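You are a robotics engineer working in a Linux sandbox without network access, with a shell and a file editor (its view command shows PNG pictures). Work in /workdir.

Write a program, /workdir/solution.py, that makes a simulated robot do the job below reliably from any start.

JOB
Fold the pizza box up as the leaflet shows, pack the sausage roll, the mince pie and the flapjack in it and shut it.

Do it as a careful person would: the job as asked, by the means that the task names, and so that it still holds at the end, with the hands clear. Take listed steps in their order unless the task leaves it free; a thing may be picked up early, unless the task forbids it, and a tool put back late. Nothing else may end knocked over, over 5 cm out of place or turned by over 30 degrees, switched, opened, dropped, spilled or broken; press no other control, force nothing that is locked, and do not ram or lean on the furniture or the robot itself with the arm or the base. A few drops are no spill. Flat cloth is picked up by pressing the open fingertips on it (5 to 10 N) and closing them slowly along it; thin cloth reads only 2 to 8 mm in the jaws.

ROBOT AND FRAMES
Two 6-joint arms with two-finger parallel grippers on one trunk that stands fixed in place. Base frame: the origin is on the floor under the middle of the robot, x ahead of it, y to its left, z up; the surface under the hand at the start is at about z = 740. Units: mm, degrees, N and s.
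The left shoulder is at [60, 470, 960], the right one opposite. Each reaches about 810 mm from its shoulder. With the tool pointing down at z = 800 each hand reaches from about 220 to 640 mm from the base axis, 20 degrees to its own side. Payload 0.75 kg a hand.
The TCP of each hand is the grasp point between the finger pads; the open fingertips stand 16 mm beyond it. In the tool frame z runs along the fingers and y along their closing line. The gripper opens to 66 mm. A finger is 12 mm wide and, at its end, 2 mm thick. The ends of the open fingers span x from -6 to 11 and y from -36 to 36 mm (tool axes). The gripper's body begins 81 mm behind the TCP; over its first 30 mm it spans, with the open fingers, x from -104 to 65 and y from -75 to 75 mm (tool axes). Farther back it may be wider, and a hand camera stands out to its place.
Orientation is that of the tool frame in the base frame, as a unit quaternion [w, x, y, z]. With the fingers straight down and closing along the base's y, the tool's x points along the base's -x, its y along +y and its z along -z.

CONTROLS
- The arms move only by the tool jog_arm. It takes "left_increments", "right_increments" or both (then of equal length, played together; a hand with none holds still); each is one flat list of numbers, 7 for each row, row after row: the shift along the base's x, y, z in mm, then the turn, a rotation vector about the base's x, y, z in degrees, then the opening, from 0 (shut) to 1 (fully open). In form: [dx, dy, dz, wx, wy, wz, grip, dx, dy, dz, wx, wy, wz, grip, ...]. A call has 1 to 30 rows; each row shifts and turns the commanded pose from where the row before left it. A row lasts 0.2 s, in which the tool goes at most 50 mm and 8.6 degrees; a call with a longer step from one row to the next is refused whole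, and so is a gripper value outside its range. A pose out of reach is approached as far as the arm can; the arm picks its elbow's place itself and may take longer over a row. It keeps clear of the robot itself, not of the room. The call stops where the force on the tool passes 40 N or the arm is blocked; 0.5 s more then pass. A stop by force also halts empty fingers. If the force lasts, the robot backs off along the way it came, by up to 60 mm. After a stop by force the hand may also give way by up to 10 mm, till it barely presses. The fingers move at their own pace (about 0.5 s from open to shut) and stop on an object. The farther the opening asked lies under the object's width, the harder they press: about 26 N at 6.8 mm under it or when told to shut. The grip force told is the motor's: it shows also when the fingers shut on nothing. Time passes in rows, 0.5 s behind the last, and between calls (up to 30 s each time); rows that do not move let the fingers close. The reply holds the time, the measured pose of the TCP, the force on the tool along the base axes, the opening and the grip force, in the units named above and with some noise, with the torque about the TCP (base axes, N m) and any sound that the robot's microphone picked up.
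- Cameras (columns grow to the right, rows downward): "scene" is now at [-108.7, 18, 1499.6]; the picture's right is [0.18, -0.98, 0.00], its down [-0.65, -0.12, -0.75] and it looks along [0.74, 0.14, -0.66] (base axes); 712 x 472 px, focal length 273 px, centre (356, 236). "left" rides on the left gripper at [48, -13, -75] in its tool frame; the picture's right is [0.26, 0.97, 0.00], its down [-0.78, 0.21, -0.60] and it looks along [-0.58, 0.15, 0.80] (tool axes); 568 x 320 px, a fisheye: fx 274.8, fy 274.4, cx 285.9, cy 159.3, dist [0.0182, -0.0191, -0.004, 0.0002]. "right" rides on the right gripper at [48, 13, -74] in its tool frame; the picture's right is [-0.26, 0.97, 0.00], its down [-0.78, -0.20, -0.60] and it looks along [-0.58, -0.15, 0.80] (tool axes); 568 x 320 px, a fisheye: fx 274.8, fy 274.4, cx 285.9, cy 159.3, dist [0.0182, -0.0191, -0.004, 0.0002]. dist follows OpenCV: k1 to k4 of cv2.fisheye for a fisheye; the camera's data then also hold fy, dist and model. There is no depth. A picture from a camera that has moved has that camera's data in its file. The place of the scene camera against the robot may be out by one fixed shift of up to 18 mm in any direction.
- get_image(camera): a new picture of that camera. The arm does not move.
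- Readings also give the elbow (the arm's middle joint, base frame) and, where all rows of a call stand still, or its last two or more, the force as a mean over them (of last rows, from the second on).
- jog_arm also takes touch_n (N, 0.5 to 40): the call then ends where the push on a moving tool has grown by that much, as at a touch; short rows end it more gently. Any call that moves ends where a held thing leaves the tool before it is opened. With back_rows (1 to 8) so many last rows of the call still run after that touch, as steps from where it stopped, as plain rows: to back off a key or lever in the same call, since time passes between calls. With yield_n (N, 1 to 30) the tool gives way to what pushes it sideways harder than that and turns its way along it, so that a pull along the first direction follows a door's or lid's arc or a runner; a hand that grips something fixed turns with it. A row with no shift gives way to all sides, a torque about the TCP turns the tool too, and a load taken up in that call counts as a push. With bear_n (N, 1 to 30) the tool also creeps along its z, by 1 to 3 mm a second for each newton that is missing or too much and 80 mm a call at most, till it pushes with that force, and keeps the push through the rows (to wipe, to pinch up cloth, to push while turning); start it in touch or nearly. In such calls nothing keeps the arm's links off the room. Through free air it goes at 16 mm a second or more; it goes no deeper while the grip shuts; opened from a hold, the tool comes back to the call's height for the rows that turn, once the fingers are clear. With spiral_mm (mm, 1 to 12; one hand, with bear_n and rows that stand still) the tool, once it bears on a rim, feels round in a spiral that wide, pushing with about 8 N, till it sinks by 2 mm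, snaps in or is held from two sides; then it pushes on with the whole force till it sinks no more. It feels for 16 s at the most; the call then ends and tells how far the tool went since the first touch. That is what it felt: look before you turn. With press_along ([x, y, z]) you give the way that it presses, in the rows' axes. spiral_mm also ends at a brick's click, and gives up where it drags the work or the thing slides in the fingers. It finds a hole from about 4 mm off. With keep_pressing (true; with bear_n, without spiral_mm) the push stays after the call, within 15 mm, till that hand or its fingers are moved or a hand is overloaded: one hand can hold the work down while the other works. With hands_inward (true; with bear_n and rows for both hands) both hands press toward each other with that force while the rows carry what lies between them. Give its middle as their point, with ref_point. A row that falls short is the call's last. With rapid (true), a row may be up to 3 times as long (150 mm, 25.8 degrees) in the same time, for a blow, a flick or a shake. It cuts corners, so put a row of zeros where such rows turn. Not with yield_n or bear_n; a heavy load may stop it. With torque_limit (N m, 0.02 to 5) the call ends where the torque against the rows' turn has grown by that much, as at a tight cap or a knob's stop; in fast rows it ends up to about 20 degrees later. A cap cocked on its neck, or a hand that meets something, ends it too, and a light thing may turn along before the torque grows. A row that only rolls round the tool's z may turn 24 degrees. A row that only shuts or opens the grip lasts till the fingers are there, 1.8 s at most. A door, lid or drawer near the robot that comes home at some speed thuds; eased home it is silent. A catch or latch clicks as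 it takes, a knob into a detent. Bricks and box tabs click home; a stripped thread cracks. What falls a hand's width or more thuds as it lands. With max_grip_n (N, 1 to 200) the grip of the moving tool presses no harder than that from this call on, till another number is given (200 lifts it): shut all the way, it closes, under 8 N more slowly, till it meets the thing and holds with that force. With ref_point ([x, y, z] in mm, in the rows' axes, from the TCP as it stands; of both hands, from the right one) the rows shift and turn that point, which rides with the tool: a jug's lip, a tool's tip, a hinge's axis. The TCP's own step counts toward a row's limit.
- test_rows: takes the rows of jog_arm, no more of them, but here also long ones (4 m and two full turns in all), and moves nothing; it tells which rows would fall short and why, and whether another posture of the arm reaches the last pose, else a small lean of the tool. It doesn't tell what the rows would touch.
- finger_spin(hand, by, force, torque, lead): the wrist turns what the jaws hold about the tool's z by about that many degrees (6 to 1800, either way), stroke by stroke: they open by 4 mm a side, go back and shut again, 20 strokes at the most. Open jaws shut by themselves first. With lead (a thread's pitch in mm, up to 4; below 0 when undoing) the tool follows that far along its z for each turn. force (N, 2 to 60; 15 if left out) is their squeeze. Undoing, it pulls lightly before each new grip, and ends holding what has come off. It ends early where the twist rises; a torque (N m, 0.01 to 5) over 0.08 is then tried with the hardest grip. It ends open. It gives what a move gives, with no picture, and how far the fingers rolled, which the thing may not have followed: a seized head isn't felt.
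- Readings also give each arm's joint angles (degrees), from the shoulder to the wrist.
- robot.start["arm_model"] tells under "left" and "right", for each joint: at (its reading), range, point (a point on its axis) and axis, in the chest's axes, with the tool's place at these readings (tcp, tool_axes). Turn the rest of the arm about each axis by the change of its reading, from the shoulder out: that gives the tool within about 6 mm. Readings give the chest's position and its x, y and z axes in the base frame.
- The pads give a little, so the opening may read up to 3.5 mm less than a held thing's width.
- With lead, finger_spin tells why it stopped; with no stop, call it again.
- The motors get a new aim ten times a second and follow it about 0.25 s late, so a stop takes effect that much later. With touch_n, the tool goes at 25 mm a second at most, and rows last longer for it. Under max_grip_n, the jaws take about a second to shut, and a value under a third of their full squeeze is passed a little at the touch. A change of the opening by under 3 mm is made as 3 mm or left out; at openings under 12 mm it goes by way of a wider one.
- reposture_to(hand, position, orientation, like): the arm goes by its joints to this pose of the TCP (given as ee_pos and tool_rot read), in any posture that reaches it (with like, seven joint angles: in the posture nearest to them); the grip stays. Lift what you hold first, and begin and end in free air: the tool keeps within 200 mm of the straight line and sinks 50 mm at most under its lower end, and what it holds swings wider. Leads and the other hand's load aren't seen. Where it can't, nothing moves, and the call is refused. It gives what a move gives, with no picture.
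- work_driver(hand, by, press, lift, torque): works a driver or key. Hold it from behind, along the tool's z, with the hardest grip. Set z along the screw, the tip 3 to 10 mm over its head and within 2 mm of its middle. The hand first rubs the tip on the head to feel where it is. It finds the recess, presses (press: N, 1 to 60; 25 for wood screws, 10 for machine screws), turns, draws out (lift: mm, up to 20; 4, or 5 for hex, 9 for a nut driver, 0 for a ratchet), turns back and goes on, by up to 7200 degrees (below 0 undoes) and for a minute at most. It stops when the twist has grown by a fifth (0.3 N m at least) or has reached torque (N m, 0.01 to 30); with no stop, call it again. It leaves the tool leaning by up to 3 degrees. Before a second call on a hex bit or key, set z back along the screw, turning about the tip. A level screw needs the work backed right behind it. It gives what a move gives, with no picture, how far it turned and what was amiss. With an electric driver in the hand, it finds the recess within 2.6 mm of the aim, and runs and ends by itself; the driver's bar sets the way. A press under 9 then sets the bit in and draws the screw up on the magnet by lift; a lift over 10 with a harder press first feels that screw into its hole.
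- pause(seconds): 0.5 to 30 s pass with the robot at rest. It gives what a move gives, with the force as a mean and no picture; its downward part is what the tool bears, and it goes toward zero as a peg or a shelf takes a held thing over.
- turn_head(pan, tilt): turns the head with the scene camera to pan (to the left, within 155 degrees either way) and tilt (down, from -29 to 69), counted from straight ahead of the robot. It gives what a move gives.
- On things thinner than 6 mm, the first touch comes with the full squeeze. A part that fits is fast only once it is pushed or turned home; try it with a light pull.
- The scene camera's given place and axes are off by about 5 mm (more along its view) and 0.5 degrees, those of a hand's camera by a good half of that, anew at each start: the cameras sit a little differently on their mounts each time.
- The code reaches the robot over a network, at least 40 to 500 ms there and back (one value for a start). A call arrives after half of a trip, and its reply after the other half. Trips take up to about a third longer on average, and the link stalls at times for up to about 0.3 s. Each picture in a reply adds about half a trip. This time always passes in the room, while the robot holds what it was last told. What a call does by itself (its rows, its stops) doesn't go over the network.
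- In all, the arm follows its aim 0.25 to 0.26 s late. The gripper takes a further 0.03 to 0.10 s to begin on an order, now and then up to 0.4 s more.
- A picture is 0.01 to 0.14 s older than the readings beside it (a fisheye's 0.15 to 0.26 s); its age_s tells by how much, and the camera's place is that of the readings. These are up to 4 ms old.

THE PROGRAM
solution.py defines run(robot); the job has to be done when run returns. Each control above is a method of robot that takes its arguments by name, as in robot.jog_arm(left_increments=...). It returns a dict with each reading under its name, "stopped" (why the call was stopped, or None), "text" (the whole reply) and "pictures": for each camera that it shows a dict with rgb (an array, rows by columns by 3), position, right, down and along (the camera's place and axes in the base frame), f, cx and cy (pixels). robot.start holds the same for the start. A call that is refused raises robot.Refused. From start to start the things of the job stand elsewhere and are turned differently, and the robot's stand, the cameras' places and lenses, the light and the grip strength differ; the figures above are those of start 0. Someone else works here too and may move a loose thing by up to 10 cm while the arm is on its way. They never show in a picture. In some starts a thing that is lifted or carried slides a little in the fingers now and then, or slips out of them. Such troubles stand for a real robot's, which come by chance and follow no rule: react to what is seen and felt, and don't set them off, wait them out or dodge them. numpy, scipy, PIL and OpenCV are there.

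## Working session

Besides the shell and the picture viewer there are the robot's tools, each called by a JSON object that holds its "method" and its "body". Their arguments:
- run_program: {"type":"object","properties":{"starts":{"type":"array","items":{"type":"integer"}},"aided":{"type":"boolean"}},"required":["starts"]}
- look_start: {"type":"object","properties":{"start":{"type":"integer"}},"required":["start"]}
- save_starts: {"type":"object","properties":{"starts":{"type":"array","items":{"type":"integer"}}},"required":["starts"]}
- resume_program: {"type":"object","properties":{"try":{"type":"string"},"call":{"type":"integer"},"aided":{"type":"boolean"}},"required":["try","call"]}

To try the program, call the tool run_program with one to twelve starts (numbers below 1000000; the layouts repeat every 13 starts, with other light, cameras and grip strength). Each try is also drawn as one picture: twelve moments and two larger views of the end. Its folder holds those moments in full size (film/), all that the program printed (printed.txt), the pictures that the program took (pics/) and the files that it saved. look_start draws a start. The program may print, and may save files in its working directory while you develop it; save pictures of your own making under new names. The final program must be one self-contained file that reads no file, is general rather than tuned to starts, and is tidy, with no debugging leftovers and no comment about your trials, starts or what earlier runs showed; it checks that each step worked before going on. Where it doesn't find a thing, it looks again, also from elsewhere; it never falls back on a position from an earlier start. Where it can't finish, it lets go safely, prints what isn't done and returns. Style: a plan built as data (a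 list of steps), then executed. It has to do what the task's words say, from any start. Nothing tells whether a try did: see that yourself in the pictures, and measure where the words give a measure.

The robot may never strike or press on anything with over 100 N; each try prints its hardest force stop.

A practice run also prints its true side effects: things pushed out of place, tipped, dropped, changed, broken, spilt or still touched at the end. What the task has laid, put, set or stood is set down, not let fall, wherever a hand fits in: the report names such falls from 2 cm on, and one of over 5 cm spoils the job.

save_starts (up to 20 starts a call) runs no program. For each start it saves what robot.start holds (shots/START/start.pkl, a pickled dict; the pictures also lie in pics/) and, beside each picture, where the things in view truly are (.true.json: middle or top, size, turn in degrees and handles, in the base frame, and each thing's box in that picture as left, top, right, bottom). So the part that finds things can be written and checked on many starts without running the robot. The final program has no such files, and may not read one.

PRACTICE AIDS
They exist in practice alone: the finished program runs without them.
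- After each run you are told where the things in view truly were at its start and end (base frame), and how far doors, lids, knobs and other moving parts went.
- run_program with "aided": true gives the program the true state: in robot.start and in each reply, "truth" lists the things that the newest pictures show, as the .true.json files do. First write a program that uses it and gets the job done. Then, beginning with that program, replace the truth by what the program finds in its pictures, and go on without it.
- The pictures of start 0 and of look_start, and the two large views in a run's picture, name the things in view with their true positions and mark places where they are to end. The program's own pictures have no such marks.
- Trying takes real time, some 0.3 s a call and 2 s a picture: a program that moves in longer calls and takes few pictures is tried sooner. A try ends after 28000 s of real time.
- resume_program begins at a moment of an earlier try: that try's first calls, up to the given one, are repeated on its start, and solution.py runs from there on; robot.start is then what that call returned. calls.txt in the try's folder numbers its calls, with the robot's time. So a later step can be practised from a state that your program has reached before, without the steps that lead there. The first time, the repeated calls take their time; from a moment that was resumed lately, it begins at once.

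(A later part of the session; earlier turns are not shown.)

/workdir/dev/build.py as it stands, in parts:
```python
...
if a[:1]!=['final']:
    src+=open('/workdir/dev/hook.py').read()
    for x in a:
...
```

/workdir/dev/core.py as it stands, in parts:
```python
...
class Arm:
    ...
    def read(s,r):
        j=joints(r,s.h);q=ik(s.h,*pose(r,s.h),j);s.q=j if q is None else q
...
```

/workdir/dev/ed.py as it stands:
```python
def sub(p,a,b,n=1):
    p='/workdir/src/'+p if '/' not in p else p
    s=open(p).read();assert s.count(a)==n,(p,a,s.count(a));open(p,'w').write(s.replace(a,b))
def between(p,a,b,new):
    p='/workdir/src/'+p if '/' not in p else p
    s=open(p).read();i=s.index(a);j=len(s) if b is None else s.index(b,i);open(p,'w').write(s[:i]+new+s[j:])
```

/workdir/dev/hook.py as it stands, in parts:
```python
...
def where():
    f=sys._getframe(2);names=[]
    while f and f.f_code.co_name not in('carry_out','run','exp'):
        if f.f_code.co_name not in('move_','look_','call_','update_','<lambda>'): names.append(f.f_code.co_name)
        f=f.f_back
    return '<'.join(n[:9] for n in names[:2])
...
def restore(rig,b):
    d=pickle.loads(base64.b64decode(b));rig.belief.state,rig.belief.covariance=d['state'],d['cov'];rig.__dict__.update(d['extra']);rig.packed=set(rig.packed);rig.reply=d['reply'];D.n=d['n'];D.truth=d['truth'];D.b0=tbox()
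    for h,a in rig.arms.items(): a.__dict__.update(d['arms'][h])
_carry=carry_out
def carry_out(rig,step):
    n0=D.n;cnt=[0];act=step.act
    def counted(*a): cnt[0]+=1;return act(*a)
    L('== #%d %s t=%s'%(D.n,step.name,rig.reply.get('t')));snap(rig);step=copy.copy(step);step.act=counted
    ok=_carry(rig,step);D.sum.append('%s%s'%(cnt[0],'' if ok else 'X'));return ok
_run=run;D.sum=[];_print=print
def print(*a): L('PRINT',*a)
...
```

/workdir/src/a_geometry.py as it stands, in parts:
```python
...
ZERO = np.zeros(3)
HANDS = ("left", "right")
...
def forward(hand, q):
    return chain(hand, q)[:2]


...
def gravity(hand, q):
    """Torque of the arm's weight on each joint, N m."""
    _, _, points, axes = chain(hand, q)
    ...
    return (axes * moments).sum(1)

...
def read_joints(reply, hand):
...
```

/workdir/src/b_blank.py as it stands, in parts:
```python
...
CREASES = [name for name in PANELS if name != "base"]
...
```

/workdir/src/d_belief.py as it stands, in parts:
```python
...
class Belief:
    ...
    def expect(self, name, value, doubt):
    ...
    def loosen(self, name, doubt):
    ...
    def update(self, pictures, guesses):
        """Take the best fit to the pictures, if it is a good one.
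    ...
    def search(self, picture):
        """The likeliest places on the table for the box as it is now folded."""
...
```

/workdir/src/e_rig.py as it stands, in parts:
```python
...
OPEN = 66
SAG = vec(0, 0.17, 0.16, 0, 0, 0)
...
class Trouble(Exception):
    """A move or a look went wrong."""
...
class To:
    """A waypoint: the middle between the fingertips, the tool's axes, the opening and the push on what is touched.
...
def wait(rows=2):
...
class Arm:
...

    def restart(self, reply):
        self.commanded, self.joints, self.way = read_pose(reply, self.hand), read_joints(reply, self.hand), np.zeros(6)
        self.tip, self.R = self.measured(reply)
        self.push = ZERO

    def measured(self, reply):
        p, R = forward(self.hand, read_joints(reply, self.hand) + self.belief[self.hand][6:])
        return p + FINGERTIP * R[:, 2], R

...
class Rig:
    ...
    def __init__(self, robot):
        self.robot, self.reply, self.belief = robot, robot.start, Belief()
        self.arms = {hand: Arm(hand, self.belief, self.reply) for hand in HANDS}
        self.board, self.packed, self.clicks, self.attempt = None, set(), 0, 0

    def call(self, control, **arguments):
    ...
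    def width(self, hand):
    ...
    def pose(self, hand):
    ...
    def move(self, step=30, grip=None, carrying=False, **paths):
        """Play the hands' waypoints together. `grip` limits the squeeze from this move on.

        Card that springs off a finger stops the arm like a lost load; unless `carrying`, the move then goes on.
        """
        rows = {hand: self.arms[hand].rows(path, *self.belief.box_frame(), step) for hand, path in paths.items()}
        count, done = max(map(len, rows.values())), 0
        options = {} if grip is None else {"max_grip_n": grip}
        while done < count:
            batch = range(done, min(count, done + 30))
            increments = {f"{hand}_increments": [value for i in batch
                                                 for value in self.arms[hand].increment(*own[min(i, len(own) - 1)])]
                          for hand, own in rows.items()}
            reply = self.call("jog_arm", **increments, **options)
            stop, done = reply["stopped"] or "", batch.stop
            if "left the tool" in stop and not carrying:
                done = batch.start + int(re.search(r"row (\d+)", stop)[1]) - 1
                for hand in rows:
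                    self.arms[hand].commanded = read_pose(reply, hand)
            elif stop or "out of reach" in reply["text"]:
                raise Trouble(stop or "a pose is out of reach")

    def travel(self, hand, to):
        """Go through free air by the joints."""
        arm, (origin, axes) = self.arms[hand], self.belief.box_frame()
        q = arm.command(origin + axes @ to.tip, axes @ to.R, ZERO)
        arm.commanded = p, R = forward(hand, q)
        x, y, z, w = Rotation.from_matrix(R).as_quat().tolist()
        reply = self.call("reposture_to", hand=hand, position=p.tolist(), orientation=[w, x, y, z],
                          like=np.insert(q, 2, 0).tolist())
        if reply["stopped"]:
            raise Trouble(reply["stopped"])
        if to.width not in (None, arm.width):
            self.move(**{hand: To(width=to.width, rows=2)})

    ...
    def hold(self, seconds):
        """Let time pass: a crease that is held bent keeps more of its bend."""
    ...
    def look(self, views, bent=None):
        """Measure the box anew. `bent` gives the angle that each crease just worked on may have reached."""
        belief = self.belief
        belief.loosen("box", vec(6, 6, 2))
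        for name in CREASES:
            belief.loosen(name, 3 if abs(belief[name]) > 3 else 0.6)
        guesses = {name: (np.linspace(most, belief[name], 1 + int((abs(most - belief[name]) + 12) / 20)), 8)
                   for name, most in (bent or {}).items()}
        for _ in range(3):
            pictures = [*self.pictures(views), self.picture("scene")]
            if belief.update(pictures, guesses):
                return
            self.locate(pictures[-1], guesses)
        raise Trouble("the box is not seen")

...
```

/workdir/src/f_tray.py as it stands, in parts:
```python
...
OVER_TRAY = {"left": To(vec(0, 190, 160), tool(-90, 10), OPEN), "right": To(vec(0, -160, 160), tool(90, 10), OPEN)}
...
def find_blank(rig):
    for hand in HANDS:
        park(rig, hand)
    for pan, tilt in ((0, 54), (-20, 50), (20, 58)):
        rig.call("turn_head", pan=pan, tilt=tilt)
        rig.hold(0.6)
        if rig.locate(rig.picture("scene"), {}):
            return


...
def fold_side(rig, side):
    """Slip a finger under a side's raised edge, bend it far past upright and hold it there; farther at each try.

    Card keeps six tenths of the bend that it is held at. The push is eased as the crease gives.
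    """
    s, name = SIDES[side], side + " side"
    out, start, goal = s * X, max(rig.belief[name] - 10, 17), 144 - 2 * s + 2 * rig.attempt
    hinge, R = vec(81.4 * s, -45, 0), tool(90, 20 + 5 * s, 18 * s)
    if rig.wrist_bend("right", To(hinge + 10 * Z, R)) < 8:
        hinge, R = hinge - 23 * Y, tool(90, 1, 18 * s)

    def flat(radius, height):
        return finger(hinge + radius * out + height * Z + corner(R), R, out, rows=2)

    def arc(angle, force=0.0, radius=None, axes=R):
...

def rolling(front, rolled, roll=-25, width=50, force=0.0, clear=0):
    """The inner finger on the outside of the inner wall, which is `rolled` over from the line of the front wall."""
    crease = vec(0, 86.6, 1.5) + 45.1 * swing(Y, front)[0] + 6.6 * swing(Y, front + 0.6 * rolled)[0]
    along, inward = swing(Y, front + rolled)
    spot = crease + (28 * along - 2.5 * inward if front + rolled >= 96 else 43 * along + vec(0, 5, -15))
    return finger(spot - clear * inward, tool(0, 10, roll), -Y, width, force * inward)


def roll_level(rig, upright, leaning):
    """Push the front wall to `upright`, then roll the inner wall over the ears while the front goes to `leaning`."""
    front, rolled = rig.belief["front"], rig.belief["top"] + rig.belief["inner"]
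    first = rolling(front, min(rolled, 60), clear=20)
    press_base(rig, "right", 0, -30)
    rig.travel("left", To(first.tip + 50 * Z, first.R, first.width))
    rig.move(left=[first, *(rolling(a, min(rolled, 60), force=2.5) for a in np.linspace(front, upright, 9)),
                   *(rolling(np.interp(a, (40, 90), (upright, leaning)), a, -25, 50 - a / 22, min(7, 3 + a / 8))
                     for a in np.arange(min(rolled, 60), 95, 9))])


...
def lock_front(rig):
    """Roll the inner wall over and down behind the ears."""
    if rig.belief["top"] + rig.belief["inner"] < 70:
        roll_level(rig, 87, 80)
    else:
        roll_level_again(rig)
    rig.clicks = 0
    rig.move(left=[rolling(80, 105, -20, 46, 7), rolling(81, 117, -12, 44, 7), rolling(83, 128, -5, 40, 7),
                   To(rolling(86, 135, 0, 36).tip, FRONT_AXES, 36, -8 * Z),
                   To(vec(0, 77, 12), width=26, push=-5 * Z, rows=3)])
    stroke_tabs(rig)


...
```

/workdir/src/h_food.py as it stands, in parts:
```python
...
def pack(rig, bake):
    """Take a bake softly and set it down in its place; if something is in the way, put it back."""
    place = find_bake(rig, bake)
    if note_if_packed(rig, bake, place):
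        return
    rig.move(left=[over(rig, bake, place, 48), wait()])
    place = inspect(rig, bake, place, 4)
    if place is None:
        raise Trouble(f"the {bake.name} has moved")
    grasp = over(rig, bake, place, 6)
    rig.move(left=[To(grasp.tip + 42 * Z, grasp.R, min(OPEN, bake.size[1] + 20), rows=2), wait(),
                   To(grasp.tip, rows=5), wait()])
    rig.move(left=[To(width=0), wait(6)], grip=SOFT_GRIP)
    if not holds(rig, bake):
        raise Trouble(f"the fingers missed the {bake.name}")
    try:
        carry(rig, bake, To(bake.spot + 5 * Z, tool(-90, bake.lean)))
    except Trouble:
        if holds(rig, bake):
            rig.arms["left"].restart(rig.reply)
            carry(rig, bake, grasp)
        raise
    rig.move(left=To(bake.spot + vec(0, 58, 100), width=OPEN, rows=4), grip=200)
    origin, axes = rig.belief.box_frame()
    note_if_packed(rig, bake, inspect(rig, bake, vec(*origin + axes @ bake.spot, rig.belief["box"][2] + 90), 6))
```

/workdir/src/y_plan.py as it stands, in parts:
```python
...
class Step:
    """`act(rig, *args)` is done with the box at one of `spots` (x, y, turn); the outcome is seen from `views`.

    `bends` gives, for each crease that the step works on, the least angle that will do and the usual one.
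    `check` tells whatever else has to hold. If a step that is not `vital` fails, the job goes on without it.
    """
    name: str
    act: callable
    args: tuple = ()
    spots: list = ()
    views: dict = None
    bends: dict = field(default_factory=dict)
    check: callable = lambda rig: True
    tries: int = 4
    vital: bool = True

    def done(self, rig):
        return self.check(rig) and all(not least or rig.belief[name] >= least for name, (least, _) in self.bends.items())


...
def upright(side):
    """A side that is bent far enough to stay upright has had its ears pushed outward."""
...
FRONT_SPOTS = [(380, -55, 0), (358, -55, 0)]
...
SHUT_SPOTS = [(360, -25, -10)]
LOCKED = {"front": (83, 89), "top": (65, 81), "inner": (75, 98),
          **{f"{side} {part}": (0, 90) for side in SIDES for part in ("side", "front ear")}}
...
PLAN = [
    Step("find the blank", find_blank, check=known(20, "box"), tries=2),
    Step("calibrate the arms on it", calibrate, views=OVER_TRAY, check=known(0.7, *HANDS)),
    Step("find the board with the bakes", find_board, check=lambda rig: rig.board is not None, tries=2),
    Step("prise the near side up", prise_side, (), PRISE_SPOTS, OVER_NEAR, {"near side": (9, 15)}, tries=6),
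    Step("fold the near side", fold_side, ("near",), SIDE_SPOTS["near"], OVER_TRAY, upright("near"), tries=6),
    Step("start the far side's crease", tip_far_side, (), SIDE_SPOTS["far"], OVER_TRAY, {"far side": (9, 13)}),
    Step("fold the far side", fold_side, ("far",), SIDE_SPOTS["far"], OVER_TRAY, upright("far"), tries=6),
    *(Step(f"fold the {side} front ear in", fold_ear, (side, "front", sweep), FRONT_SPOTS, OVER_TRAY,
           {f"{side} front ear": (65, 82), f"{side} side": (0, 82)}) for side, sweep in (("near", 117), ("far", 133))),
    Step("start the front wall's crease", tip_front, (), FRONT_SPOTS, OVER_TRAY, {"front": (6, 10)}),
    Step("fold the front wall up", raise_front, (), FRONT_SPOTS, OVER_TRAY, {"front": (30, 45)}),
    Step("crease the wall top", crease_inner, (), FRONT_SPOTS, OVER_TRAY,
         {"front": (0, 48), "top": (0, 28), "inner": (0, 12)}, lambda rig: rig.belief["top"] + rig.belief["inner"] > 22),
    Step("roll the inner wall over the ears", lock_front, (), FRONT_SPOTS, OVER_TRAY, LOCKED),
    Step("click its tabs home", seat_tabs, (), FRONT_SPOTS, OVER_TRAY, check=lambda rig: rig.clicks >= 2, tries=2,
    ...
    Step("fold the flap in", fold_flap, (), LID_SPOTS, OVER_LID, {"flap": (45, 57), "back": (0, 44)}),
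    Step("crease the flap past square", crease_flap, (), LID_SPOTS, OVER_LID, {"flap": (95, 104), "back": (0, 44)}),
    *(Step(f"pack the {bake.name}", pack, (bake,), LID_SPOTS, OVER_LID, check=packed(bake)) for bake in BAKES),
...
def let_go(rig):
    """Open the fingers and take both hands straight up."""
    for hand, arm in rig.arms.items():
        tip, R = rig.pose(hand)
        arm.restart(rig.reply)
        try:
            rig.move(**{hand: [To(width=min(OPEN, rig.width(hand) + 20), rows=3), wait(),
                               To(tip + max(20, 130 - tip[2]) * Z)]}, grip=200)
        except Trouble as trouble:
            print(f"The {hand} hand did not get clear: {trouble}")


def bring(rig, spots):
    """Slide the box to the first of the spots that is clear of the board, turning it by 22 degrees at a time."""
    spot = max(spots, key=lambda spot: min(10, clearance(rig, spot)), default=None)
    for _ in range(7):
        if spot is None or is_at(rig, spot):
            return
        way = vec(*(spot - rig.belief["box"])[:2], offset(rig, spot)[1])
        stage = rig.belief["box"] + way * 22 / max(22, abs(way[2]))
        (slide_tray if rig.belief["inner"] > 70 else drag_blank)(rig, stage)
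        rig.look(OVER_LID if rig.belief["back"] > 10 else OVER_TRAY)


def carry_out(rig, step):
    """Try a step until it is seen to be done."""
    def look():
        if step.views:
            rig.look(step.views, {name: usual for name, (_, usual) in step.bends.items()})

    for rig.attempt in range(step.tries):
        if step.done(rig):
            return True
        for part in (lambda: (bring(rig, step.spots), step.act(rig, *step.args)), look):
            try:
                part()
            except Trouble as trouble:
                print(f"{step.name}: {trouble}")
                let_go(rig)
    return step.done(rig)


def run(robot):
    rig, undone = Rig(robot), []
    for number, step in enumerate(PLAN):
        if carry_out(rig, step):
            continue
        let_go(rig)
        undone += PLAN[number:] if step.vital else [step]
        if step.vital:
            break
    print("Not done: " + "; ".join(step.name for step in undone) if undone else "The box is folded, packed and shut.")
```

```bash
cd /workdir && cat > /tmp/e3.py <<'E'
exec(open('/workdir/dev/ed.py').read())
F,R,P='f_tray.py','e_rig.py','y_plan.py'
sub(F,'144 - 2 * s + 2 * rig.attempt','145 + 2 * rig.attempt')
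between(R,'    def restart(self, reply):','    def measured(','''    def restart(self, reply):
        """Go on from where the arm has come to rest, which is a little under what it is told."""
        self.joints, self.way, self.push = read_joints(reply, self.hand), np.zeros(6), ZERO
        self.commanded = forward(self.hand, self.joints - SAG * gravity(self.hand, self.joints))
        self.tip, self.R = self.measured(reply)

''')
between(R,'            if "left the tool" in stop and not carrying:','    def travel(','''            if stop or "out of reach" in reply["text"]:
                for hand in rows:
                    self.arms[hand].restart(reply)
                if carrying or "left the tool" not in stop:
                    raise Trouble(stop or "a pose is out of reach")
                done = batch.start + int(re.search(r"row (\\d+)", stop)[1]) - 1

''')
sub(R,'''        if reply["stopped"]:
            raise''','''        if reply["stopped"]:
            arm.restart(reply)
            raise''')
sub(R,'''        self.board, self.packed, self.clicks, self.attempt = None, set(), 0, 0
''','''        self.board, self.worked, self.packed = None, set(), set()
        self.clicks = self.attempt = 0
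''')
sub(R,'''        for name in CREASES:
            belief.loosen(name, 3 if abs(belief[name]) > 3 else 0.6)
''','''        self.worked.update(bent or {})
        for name in CREASES:
            if name in self.worked:
                belief.loosen(name, 3)
            else:
                belief.expect(name, 0, 0.7)
''')
sub('h_food.py','''            rig.arms["left"].restart(rig.reply)
''','')
sub(P,'''    for hand, arm in rig.arms.items():
        tip, R = rig.pose(hand)
        arm.restart(rig.reply)
        try:
            rig.move(**{hand: [To(width=min(OPEN, rig.width(hand) + 20), rows=3), wait(),
                               To(tip + max(20, 130 - tip[2]) * Z)]}, grip=200)
''','''    for hand in HANDS:
        tip, R = rig.pose(hand)
        try:
            rig.move(**{hand: [To(tip, R, push=ZERO, rows=2), To(width=min(OPEN, rig.width(hand) + 20), rows=3), wait(),
                               To(tip + max(20, 130 - tip[2]) * Z)]}, grip=200)
''')
sub(P,'''    `check` tells whatever else has to hold. If a step that is not `vital` fails, the job goes on without it.
''','''    `check` tells whatever else has to hold. If a step that is not `vital` fails, the job goes on without it.
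    `primed` names a crease that the step before has started; that is done over if the crease stays flat.
''')
sub(P,'    vital: bool = True\n','    vital: bool = True\n    primed: str = None\n')
sub(P,'upright("near"), tries=6),','upright("near"),\n         tries=6, primed="near side"),')
sub(P,'upright("far"), tries=6),','upright("far"),\n         tries=6, primed="far side"),')
sub(P,'{"front": (30, 45)}),','{"front": (30, 45)},\n         tries=6, primed="front"),')
between(P,'def carry_out(','def run(','''def try_once(rig, step):
    def act():
        bring(rig, step.spots)
        step.act(rig, *step.args)

    def look():
        if step.views:
            rig.look(step.views, {name: usual for name, (_, usual) in step.bends.items()})

    for part in (act, look):
        try:
            part()
        except Trouble as trouble:
            print(f"{step.name}: {trouble}")
            let_go(rig)


def carry_out(rig, step, before):
    """Try a step until it is seen to be done."""
    for rig.attempt in range(step.tries):
        if step.done(rig):
            return True
        if step.primed and rig.attempt in (2, 4) and rig.belief[step.primed] < 25:
            try_once(rig, before)
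        try_once(rig, step)
    return step.done(rig)


''')
sub(P,'if carry_out(rig, step):','if carry_out(rig, step, PLAN[number - 1]):')
sub(P,'''LOCKED = {"front": (83, 89), "top": (65, 81), "inner": (75, 98),''','''LOCKED = {"front": (78, 89), "top": (0, 81), "inner": (0, 98),''')
sub(P,'''{"front": (0, 48), "top": (0, 28), "inner": (0, 12)}, lambda rig: rig.belief["top"] + rig.belief["inner"] > 22),''','''{"front": (0, 48), "top": (0, 28), "inner": (0, 12)}, lambda rig: rolled_over(rig) > 22),''')
sub(P,'lock_front, (), FRONT_SPOTS, OVER_TRAY, LOCKED),','lock_front, (), FRONT_SPOTS, OVER_TRAY, LOCKED,\n         lambda rig: rolled_over(rig) > 160),')
sub(P,'rig.belief["inner"] > 70 else','rolled_over(rig) > 160 else')
sub(P,'''{"flap": (95, 104), "back": (0, 44)}),''','''{"flap": (90, 104), "back": (0, 44)},
         lambda rig: rig.belief["flap"] > 102 - 3 * rig.attempt),''')
sub(F,'''def rolling(front,''','''def rolled_over(rig):
    return rig.belief["top"] + rig.belief["inner"]


def rolling(front,''')
sub(F,'front, rolled = rig.belief["front"], rig.belief["top"] + rig.belief["inner"]','front, rolled = rig.belief["front"], rolled_over(rig)')
sub(F,'if rig.belief["top"] + rig.belief["inner"] < 70:','if rolled_over(rig) < 70:')
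H='/workdir/dev/hook.py'
sub(H,'def carry_out(rig,step):','def carry_out(rig,step,before):');sub(H,'ok=_carry(rig,step)','ok=_carry(rig,step,before)')
sub(H,"rig.packed=set(rig.packed);","rig.packed=set(rig.packed);rig.worked|={n for n in CREASES if abs(rig.belief[n])>2};")
sub(H,"('carry_out','run','exp')","('carry_out','run','exp','act','try_once')")
E
python /tmp/e3.py && python dev/dry2.py 0 | tail -3 && python dev/build.py 065_start6:244:12:14 065_start4:248:13:14
```

```text
23 pack the flapjack      [385.  27.   0.] c51 l: lim 21(j2) q5 17 st 6 r 501 dk 89 r: lim 51(j3) q5 53 st 0 r 322 dk 137
24 lower the lid with its [360. -25. -10.] c118 l: lim 8(j6) q5 26 st 12 r 522 dk 44 r: lim 18(j2) q5 58 st 7 r 541 dk 122
25 press the lid shut     [360. -25. -10.] c118 l: lim 25(j2) q5 47 st 5 r 537 dk 95 r: lim 57(j3) q5 51 st 0 r 347 dk 100
```

{"method": "resume_program", "body": {"try": "065_start6", "call": 244, "aided": true}}

```text
start 6: the program ran to its end; ended at 823 s after 128 calls; force stops 1, the hardest at 40 N; side effects: none; picture: runs/068_start6/film.png
truly, at the start (base frame, mm): pizza box middle [453.0, -45.0, 742.0], turned -166.0 degrees; sausage roll middle [341.0, 336.0, 759.0], turned -112.0 degrees; pizza box inside top [453.0, -47.0, 743.0], turned -166.0 degrees; mince pie middle [417.0, 298.0, 759.0], turned -116.0 degrees; flapjack middle [493.0, 260.0, 757.0], turned -121.0 degrees; slate board middle [417.0, 298.0, 744.0], turned -116.0 degrees; pizza box right side middle [352.0, -70.0, 742.0], turned to -0.0 degrees (shut 90.0, open 0.0); pizza box right front ear middle [326.0, 39.0, 742.0], turned to 0.0 degrees (shut 90.0, open 0.0); pizza box inner wall middle [415.0, 111.0, 742.0], turned to 0.0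 degrees (shut 90.0, open 0.0); pizza box right back ear middle [377.0, -175.0, 742.0], turned to -0.0 degrees (shut 90.0, open 0.0); pizza box wall top middle [421.0, 86.0, 742.0], turned to 0.0 degrees (shut 90.0, open 0.0); pizza box front wall middle [427.0, 61.0, 742.0], turned to -0.0 degrees (shut 90.0, open 0.0); pizza box left front ear middle [528.0, 88.0, 742.0], turned to 0.0 degrees (shut 90.0, open 0.0); pizza box back wall middle [479.0, -151.0, 742.0], turned to -0.0 degrees (shut 90.0, open 0.0); pizza box left side middle [554.0, -21.0, 742.0], turned to -0.0 degrees (shut 90.0, open 0.0); pizza box right lid wing middle [412.0, -278.0, 741.0], turned to 0.0 degrees (shut 90.0, open 0.0)
truly, at the end (base frame, mm): pizza box middle [377.0, -56.0, 742.0], turned 179.0 degrees; sausage roll middle [341.0, 336.0, 759.0], turned -112.0 degrees; pizza box inside top [377.0, -58.0, 743.0], turned 179.0 degrees; mince pie middle [417.0, 298.0, 759.0], turned -116.0 degrees; flapjack middle [493.0, 260.0, 757.0], turned -121.0 degrees; pizza box inner wall middle [378.0, 40.0, 794.0], turned to 72.0 degrees (shut 90.0, open 0.0); pizza box wall top middle [379.0, 59.0, 780.0], turned to 29.5 degrees (shut 90.0, open 0.0); pizza box front wall middle [378.0, 44.0, 759.0], turned to 51.5 degrees (shut 90.0, open 0.0); pizza box lid middle [373.0, -270.0, 742.0], turned to -0.0 degrees (shut 90.0, open 0.0); pizza box left back ear middle [461.0, -166.0, 763.0], turned to -1.3 degrees (shut 90.0, open 0.0); pizza box left front ear middle [436.0, 31.0, 769.0], turned to 80.3 degrees (shut 90.0, open 0.0); pizza box right back ear middle [289.0, -163.0, 763.0], turned to -1.3 degrees (shut 90.0, open 0.0); pizza box back wall middle [375.0, -166.0, 742.0],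 turned to 0.0 degrees (shut 90.0, open 0.0); pizza box right front ear middle [321.0, 29.0, 769.0], turned to 87.0 degrees (shut 90.0, open 0.0); pizza box left lid wing middle [467.0, -274.0, 742.0], turned to 1.3 degrees (shut 90.0, open 0.0); pizza box right lid wing middle [278.0, -271.0, 742.0], turned to 0.1 degrees (shut 90.0, open 0.0)
truly, parts that move: pizza box right side turns from 90 (shut) to 0 (open) degrees: -0 at the start, -0 to 139.4 on the way, 79.8 at the end; pizza box right front ear turns from 90 (shut) to 0 (open) degrees: 0 at the start, -10.6 to 146.2 on the way, 87 at the end; pizza box inner wall turns from 90 (shut) to 0 (open) degrees: 0 at the start, 0 to 120.8 on the way, 72 at the end; pizza box right back ear turns from 90 (shut) to 0 (open) degrees: -0 at the start, -10.6 to -0 on the way, -1.3 at the end; pizza box wall top turns from 90 (shut) to 0 (open) degrees: 0 at the start, 0 to 64.4 on the way, 29.5 at the end; pizza box front wall turns from 90 (shut) to 0 (open) degrees: -0 at the start, -0 to 93.8 on the way, 51.5 at the end; pizza box left front ear turns from 90 (shut) to 0 (open) degrees: 0 at the start, -2.1 to 134.9 on the way, 80.3 at the end; pizza box back wall turns from 90 (shut) to 0 (open) degrees: -0 at the start, -1.6 to 0.4 on the way, 0 at the end
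4X
```

{"method": "resume_program", "body": {"try": "065_start4", "call": 248, "aided": true}}

```text
start 4: the program ran to its end; ended at 603 s after 24 calls; force stops 2, the hardest at 46 N; side effects: none; picture: runs/069_start4/film.png
truly, at the start (base frame, mm): pizza box middle [397.0, -62.0, 742.0], turned 180.0 degrees; sausage roll middle [317.0, 378.0, 759.0], turned -167.0 degrees; pizza box inside top [397.0, -63.0, 743.0], turned 180.0 degrees; mince pie middle [330.0, 294.0, 759.0], turned -171.0 degrees; flapjack middle [343.0, 210.0, 757.0], turned -176.0 degrees; pizza box right front ear middle [294.0, 51.0, 742.0], turned to 0.0 degrees (shut 90.0, open 0.0); pizza box right side middle [293.0, -61.0, 742.0], turned to -0.0 degrees (shut 90.0, open 0.0); pizza box front wall middle [398.0, 48.0, 742.0], turned to -0.0 degrees (shut 90.0, open 0.0); pizza box wall top middle [398.0, 74.0, 742.0], turned to 0.0 degrees (shut 90.0, open 0.0); pizza box inner wall middle [398.0, 99.0, 742.0], turned to 0.0 degrees (shut 90.0, open 0.0); slate board middle [330.0, 294.0, 744.0], turned -171.0 degrees; pizza box right back ear middle [293.0, -170.0, 742.0], turned to -0.0 degrees (shut 90.0, open 0.0); pizza box back wall middle [397.0, -171.0, 742.0], turned to -0.0 degrees (shut 90.0, open 0.0); pizza box left front ear middle [502.0, 49.0, 742.0], turned to 0.0 degrees (shut 90.0, open 0.0); pizza box left side middle [501.0, -62.0, 742.0], turned to -0.0 degrees (shut 90.0, open 0.0); pizza box left back ear middle [501.0, -171.0, 742.0], turned to -0.0 degrees (shut 90.0, open 0.0)
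truly, at the end (base frame, mm): pizza box middle [393.0, -54.0, 741.0], turned 178.0 degrees; sausage roll middle [317.0, 378.0, 759.0], turned -167.0 degrees; pizza box inside top [393.0, -56.0, 743.0], turned 178.0 degrees; mince pie middle [330.0, 294.0, 759.0], turned -171.0 degrees; flapjack middle [343.0, 210.0, 757.0], turned -176.0 degrees; pizza box wall top middle [396.0, 30.0, 787.0], turned to 79.0 degrees (shut 90.0, open 0.0); pizza box lid middle [385.0, -267.0, 742.0], turned to -0.0 degrees (shut 90.0, open 0.0); pizza box right back ear middle [306.0, -159.0, 764.0], turned to -1.3 degrees (shut 90.0, open 0.0); pizza box left back ear middle [471.0, -165.0, 764.0], turned to -1.2 degrees (shut 90.0, open 0.0); pizza box front wall middle [396.0, 33.0, 764.0], turned to 89.5 degrees (shut 90.0, open 0.0); pizza box back wall middle [389.0, -163.0, 742.0], turned to 0.0 degrees (shut 90.0, open 0.0); pizza box inner wall middle [396.0, 26.0, 766.0], turned to 99.9 degrees (shut 90.0, open 0.0); pizza box right front ear middle [342.0, 31.0, 765.0], turned to 89.6 degrees (shut 90.0, open 0.0); pizza box left lid wing middle [479.0, -273.0, 742.0], turned to 1.4 degrees (shut 90.0, open 0.0); pizza box right lid wing middle [291.0, -267.0, 742.0], turned to 0.0 degrees (shut 90.0, open 0.0); pizza box lid flap middle [382.0, -366.0, 742.0], turned to 0.1 degrees (shut 90.0, open 0.0)
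truly, parts that move: pizza box right front ear turns from 90 (shut) to 0 (open) degrees: 0 at the start, -10.8 to 147.9 on the way, 89.6 at the end; pizza box right side turns from 90 (shut) to 0 (open) degrees: -0 at the start, -0 to 139.4 on the way, 88.7 at the end; pizza box front wall turns from 90 (shut) to 0 (open) degrees: -0 at the start, -0 to 94.9 on the way, 89.5 at the end; pizza box wall top turns from 90 (shut) to 0 (open) degrees: 0 at the start, 0 to 89.3 on the way, 79 at the end; pizza box inner wall turns from 90 (shut) to 0 (open) degrees: 0 at the start, 0 to 110.5 on the way, 99.9 at the end; pizza box right back ear turns from 90 (shut) to 0 (open) degrees: -0 at the start, -10.8 to -0 on the way, -1.3 at the end; pizza box back wall turns from 90 (shut) to 0 (open) degrees: -0 at the start, -1.5 to 0.1 on the way, 0 at the end; pizza box left front ear turns from 90 (shut) to 0 (open) degrees: 0 at the start, -2.1 to 133.2 on the way, 89.6 at the end
1
```

```bash
cd /workdir; cut -c1-160 runs/069_start4/log.txt; cut -c1-160 runs/068_start6/log.txt | head -62
```

```text
== #248 click its tabs home t=559.5
#250 travel<land fr=90 to=75 in=104 ns=88 fs=88 nfe=90 ffe=90
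#251 land<press_bas r (1,-29,8) e(1,1,2) F(-5,-6,25) w19.5  
#254 seat_tabs<counted l (-1,84,15) e(-1,-2,1) F(1,-1,3) w30.0  
#255 stroke_ta<seat_tabs l (-1,85,12) e(-1,1,1) F(-6,8,12) w9.0  
#256 stroke_ta<seat_tabs l (-1,85,10) e(-1,-0,3) F(1,-0,30) w8.4  to=77
#257 stroke_ta<seat_tabs l (-0,83,10) e(-0,1,-1) F(-7,9,2) w14.4  
#258 stroke_ta<seat_tabs l (0,85,10) e(0,1,-1) F(8,-11,0) w8.1  
#259 stroke_ta<seat_tabs l (0,85,9) e(0,0,2) F(-3,5,25) w8.4  
#260 stroke_ta<seat_tabs l (1,84,10) e(1,2,-1) F(-8,11,2) w13.8  in=100
#261 stroke_ta<seat_tabs l (1,85,10) e(1,1,-1) F(8,-7,-0) w9.0  
  #262 heard: click, click
#262 stroke_ta<seat_tabs l (1,85,7) e(1,0,0) F(0,-1,24) w8.7  to=80
#263 stroke_ta<seat_tabs l (1,85,111) e(1,0,1) F(0,-1,-5) w44.1  
#272 LOOK look<look ok 77%/69%/1312 [383. -53.  -2.] d [-10.4   1.   -0.1] to=96/79 in=92/100 nfe=96/90 ffe=83/90
PRINT The box is folded, packed and shut.
== #272 end t=602.5 fr=90 to=79 in=100 nfe=90
== #244 roll the inner wall over the ears t=543.4
#246 travel<land fr=49 to=26 ns=80 fs=78 nfe=87 ffe=80
#247 land<press_bas r (-2,-31,3) e(-2,-1,-3) F(-3,-6,22) w19.8  
#250 roll_leve<lock_fron l (-4,79,48) e(-4,-4,1) F(-4,4,8) w47.4  fr=91 to=49 in=31 nfe=98 ffe=102
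#251 lock_fron<counted l (-1,77,10) e(-1,-0,-2) F(-3,4,8) w27.6  fr=88 to=61 in=93 ns=87 fs=87 nfe=90 ffe=90
#252 stroke_ta<lock_fron l (-0,85,7) e(-0,1,-4) F(9,-13,-7) w8.4  to=64 in=116
#253 stroke_ta<lock_fron l (-0,86,6) e(-0,1,-1) F(2,-4,23) w8.4  
#254 stroke_ta<lock_fron l (-0,84,8) e(-0,2,-3) F(-7,11,-0) w13.2  to=58
#255 stroke_ta<lock_fron l (-0,86,8) e(-0,2,-3) F(9,-13,-6) w8.7  in=120
#256 stroke_ta<lock_fron l (-0,86,5) e(-0,1,-2) F(1,-1,22) w8.4  to=61
#257 stroke_ta<lock_fron l (-0,84,10) e(-0,2,-1) F(-8,13,1) w14.7  to=56 in=116
#258 stroke_ta<lock_fron l (1,86,9) e(1,2,-2) F(5,-7,-6) w8.7  to=60 in=120
#259 stroke_ta<lock_fron l (0,86,5) e(0,1,-2) F(-2,1,23) w8.7  
#260 stroke_ta<lock_fron l (0,83,9) e(0,1,-2) F(-6,11,1) w14.4  to=56 in=117
#261 stroke_ta<lock_fron l (1,85,9) e(1,1,-2) F(9,-10,-5) w8.7  to=60 in=120
#262 stroke_ta<lock_fron l (1,86,5) e(1,1,-2) F(2,-3,21) w8.7  
#263 stroke_ta<lock_fron l (0,83,7) e(0,1,-4) F(-7,9,0) w14.4  to=56 in=116
#264 stroke_ta<lock_fron l (1,85,7) e(1,1,-4) F(8,-9,-8) w8.7  to=60 in=120
#265 stroke_ta<lock_fron l (-0,86,6) e(-0,1,-1) F(-2,1,23) w8.4  
#266 stroke_ta<lock_fron l (-0,83,8) e(-0,1,-3) F(-0,1,3) w13.5  to=57 in=117
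  #267 stopped in row 8 (right hand): the force on the tool passed its limit at 40 N (the readings are from after the stop); the commanded pose is now the measu
#267 stroke_ta<lock_fron l (0,76,55) e(0,0,0) F(0,1,11) w40.8  fr=46 to=38 in=75 ns=80 fs=80 ffe=82
PRINT roll the inner wall over the ears: stopped in row 8 (right hand): the force on the tool passed its limit at 40 N (the readings are from after the stop); t
#268 let_go l (-4,81,112) e(-4,6,-18) F(2,-1,-5) w60.3  fr=39 in=71 nfe=87 ffe=76
#269 let_go r (4,-18,150) e(6,11,20) F(-1,0,-5) w39.9  
#277 LOOK look<look ok 80%/78%/1305 [380. -57.  -1.] d [3.5 2.4 0.2] fr=39/39 to=30/36 in=81/71 ns=77/~80 nfe=87/87 fs=80/~78 ffe=74/76
#280 land<press_bas r (-1,-31,3) e(-1,-1,-3) F(-2,-3,19) w19.8  
#282 roll_leve<lock_fron l (2,71,50) e(2,-0,3) F(7,-7,-5) w42.3  fr=88 to=28 in=62 nfe=91 ffe=91
#283 lock_fron<counted l (-4,76,9) e(-4,-1,-3) F(-3,5,4) w26.4  to=48 in=107 ns=87 fs=86
#284 stroke_ta<lock_fron l (-3,83,6) e(-3,-1,-5) F(8,-13,-2) w8.4  to=59 in=121
#285 stroke_ta<lock_fron l (-3,84,5) e(-3,-1,-2) F(-1,-0,22) w8.4  
#286 stroke_ta<lock_fron l (-3,81,10) e(-3,-1,-1) F(-6,7,-1) w14.1  to=55 in=117
#287 stroke_ta<lock_fron l (-2,83,10) e(-2,-1,-1) F(6,-11,-6) w8.1  to=59 in=121
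#288 stroke_ta<lock_fron l (-3,84,5) e(-3,-1,-2) F(2,-5,22) w8.7  
#289 stroke_ta<lock_fron l (-2,81,10) e(-2,-1,-1) F(-7,10,0) w14.4  to=55 in=117
#290 stroke_ta<lock_fron l (-2,84,10) e(-2,-0,-1) F(9,-12,-5) w8.4  to=59 in=120
#291 stroke_ta<lock_fron l (-3,84,6) e(-3,-1,-1) F(-1,-1,22) w8.7  
#292 stroke_ta<lock_fron l (-1,81,12) e(-1,-1,1) F(-6,9,0) w14.1  to=55 in=117
#293 stroke_ta<lock_fron l (-1,83,11) e(-1,-1,0) F(7,-11,-4) w8.7  to=60 in=120
#294 stroke_ta<lock_fron l (-1,83,6) e(-1,-2,-1) F(-2,1,22) w8.7  
#295 stroke_ta<lock_fron l (-1,81,10) e(-1,-1,-1) F(-6,9,1) w14.1  to=55 in=117
#296 stroke_ta<lock_fron l (-1,83,9) e(-1,-1,-2) F(8,-12,-5) w8.4  to=59 in=120
#297 stroke_ta<lock_fron l (-1,84,5) e(-1,-1,-2) F(1,-2,21) w8.4  
#298 stroke_ta<lock_fron l (-2,81,11) e(-2,-1,0) F(-6,10,1) w14.4  to=55 in=117
#299 stroke_ta<lock_fron l (-2,83,110) e(-2,-2,0) F(1,-3,-6) w44.4  fr=51 to=29 in=72 ns=80 fs=78 nfe=87 ffe=80
#308 LOOK look<look ok 77%/71%/1289 [380. -57.  -1.] d [3.6 1.5 0.2] fr=46/51 to=41/29 in=68/72 ns=76/~80 nfe=86/87 fs=80/~78 ffe=73/80
#311 land<press_bas r (-2,-31,3) e(-2,-1,-3) F(-5,-5,22) w19.8  
#313 roll_leve<lock_fron l (2,71,50) e(2,-1,2) F(7,-6,-4) w42.6  fr=90 in=62 nfe=93 ffe=93
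#314 lock_fron<counted l (-3,76,8) e(-3,-1,-4) F(-3,5,4) w26.7  to=47 in=107 ns=86 fs=86 nfe=90 ffe=90
#315 stroke_ta<lock_fron l (-2,84,6) e(-2,0,-5) F(9,-15,-9) w8.1  to=58 in=121
#316 stroke_ta<lock_fron l (-2,84,5) e(-2,-1,-2) F(-3,2,24) w8.4  
#317 stroke_ta<lock_fron l (-1,82,9) e(-1,0,-2) F(-6,8,0) w14.4  to=55 in=117
#318 stroke_ta<lock_fron l (-1,84,9) e(-1,0,-2) F(8,-12,-5) w8.7  to=60 in=120
#319 stroke_ta<lock_fron l (-1,84,5) e(-1,-1,-2) F(2,-5,21) w8.7  
#320 stroke_ta<lock_fron l (-1,82,9) e(-1,0,-2) F(-5,7,0) w14.1  to=55 in=117
#321 stroke_ta<lock_fron l (-1,85,9) e(-1,1,-2) F(10,-15,-8) w8.7  to=59 in=120
#322 stroke_ta<lock_fron l (-1,85,5) e(-1,-0,-2) F(1,1,22) w8.7  
#323 stroke_ta<lock_fron l (-1,83,8) e(-1,1,-3) F(-5,8,-1) w14.4  to=55 in=117
#324 stroke_ta<lock_fron l (-1,85,8) e(-1,1,-3) F(10,-14,-7) w8.7  to=60 in=120
#325 stroke_ta<lock_fron l (-1,85,5) e(-1,-0,-2) F(4,-7,22) w8.7  
#326 stroke_ta<lock_fron l (-1,83,8) e(-1,1,-3) F(-7,10,1) w14.4  to=55 in=117
#327 stroke_ta<lock_fron l (-0,84,8) e(-0,0,-3) F(6,-7,-7) w8.7  to=60 in=120
```

```bash
cd /workdir; ls; wc -l src/*.py; cat dev/build.py
```

```text
dev
pics
runs
shots
solution.py
src
start0
  126 src/a_geometry.py
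  108 src/b_blank.py
  147 src/c_picture.py
  112 src/d_belief.py
  235 src/e_rig.py
  314 src/f_tray.py
  136 src/g_lid.py
  174 src/h_food.py
   60 src/i_shut.py
  144 src/y_plan.py
 1556 total
"build.py final | build.py first last | build.py RUN:CALL:FIRST:LAST ... ; '-' appends stdin"
import sys,glob,pickle,base64,zlib
src='\n\n'.join(open(f).read().rstrip('\n')+'\n' for f in sorted(glob.glob('/workdir/src/[a-y]_*.py')))
a=sys.argv[1:]
if a[:1]!=['final']:
    src+=open('/workdir/dev/hook.py').read()
    for x in a:
        if ':' in x:
            run,call,first,last=x.split(':');s=pickle.load(open(glob.glob('/workdir/runs/%s*'%run)[0]+'/out.pkl','rb'))['snaps'][int(call)]
            src+='RESUMES.append((%r,%r,%s,%s))\n'%(pickle.loads(s)['reply'],base64.b64encode(s),first,last)
    if len(a)>=2 and ':' not in a[0]: src+='FIRST=%s;LAST=%s\n'%(a[0],a[1])
    if a[-1:]==['-']: src+=sys.stdin.read()
open('/workdir/solution.py','w').write(src);compile(src,'s','exec')
```

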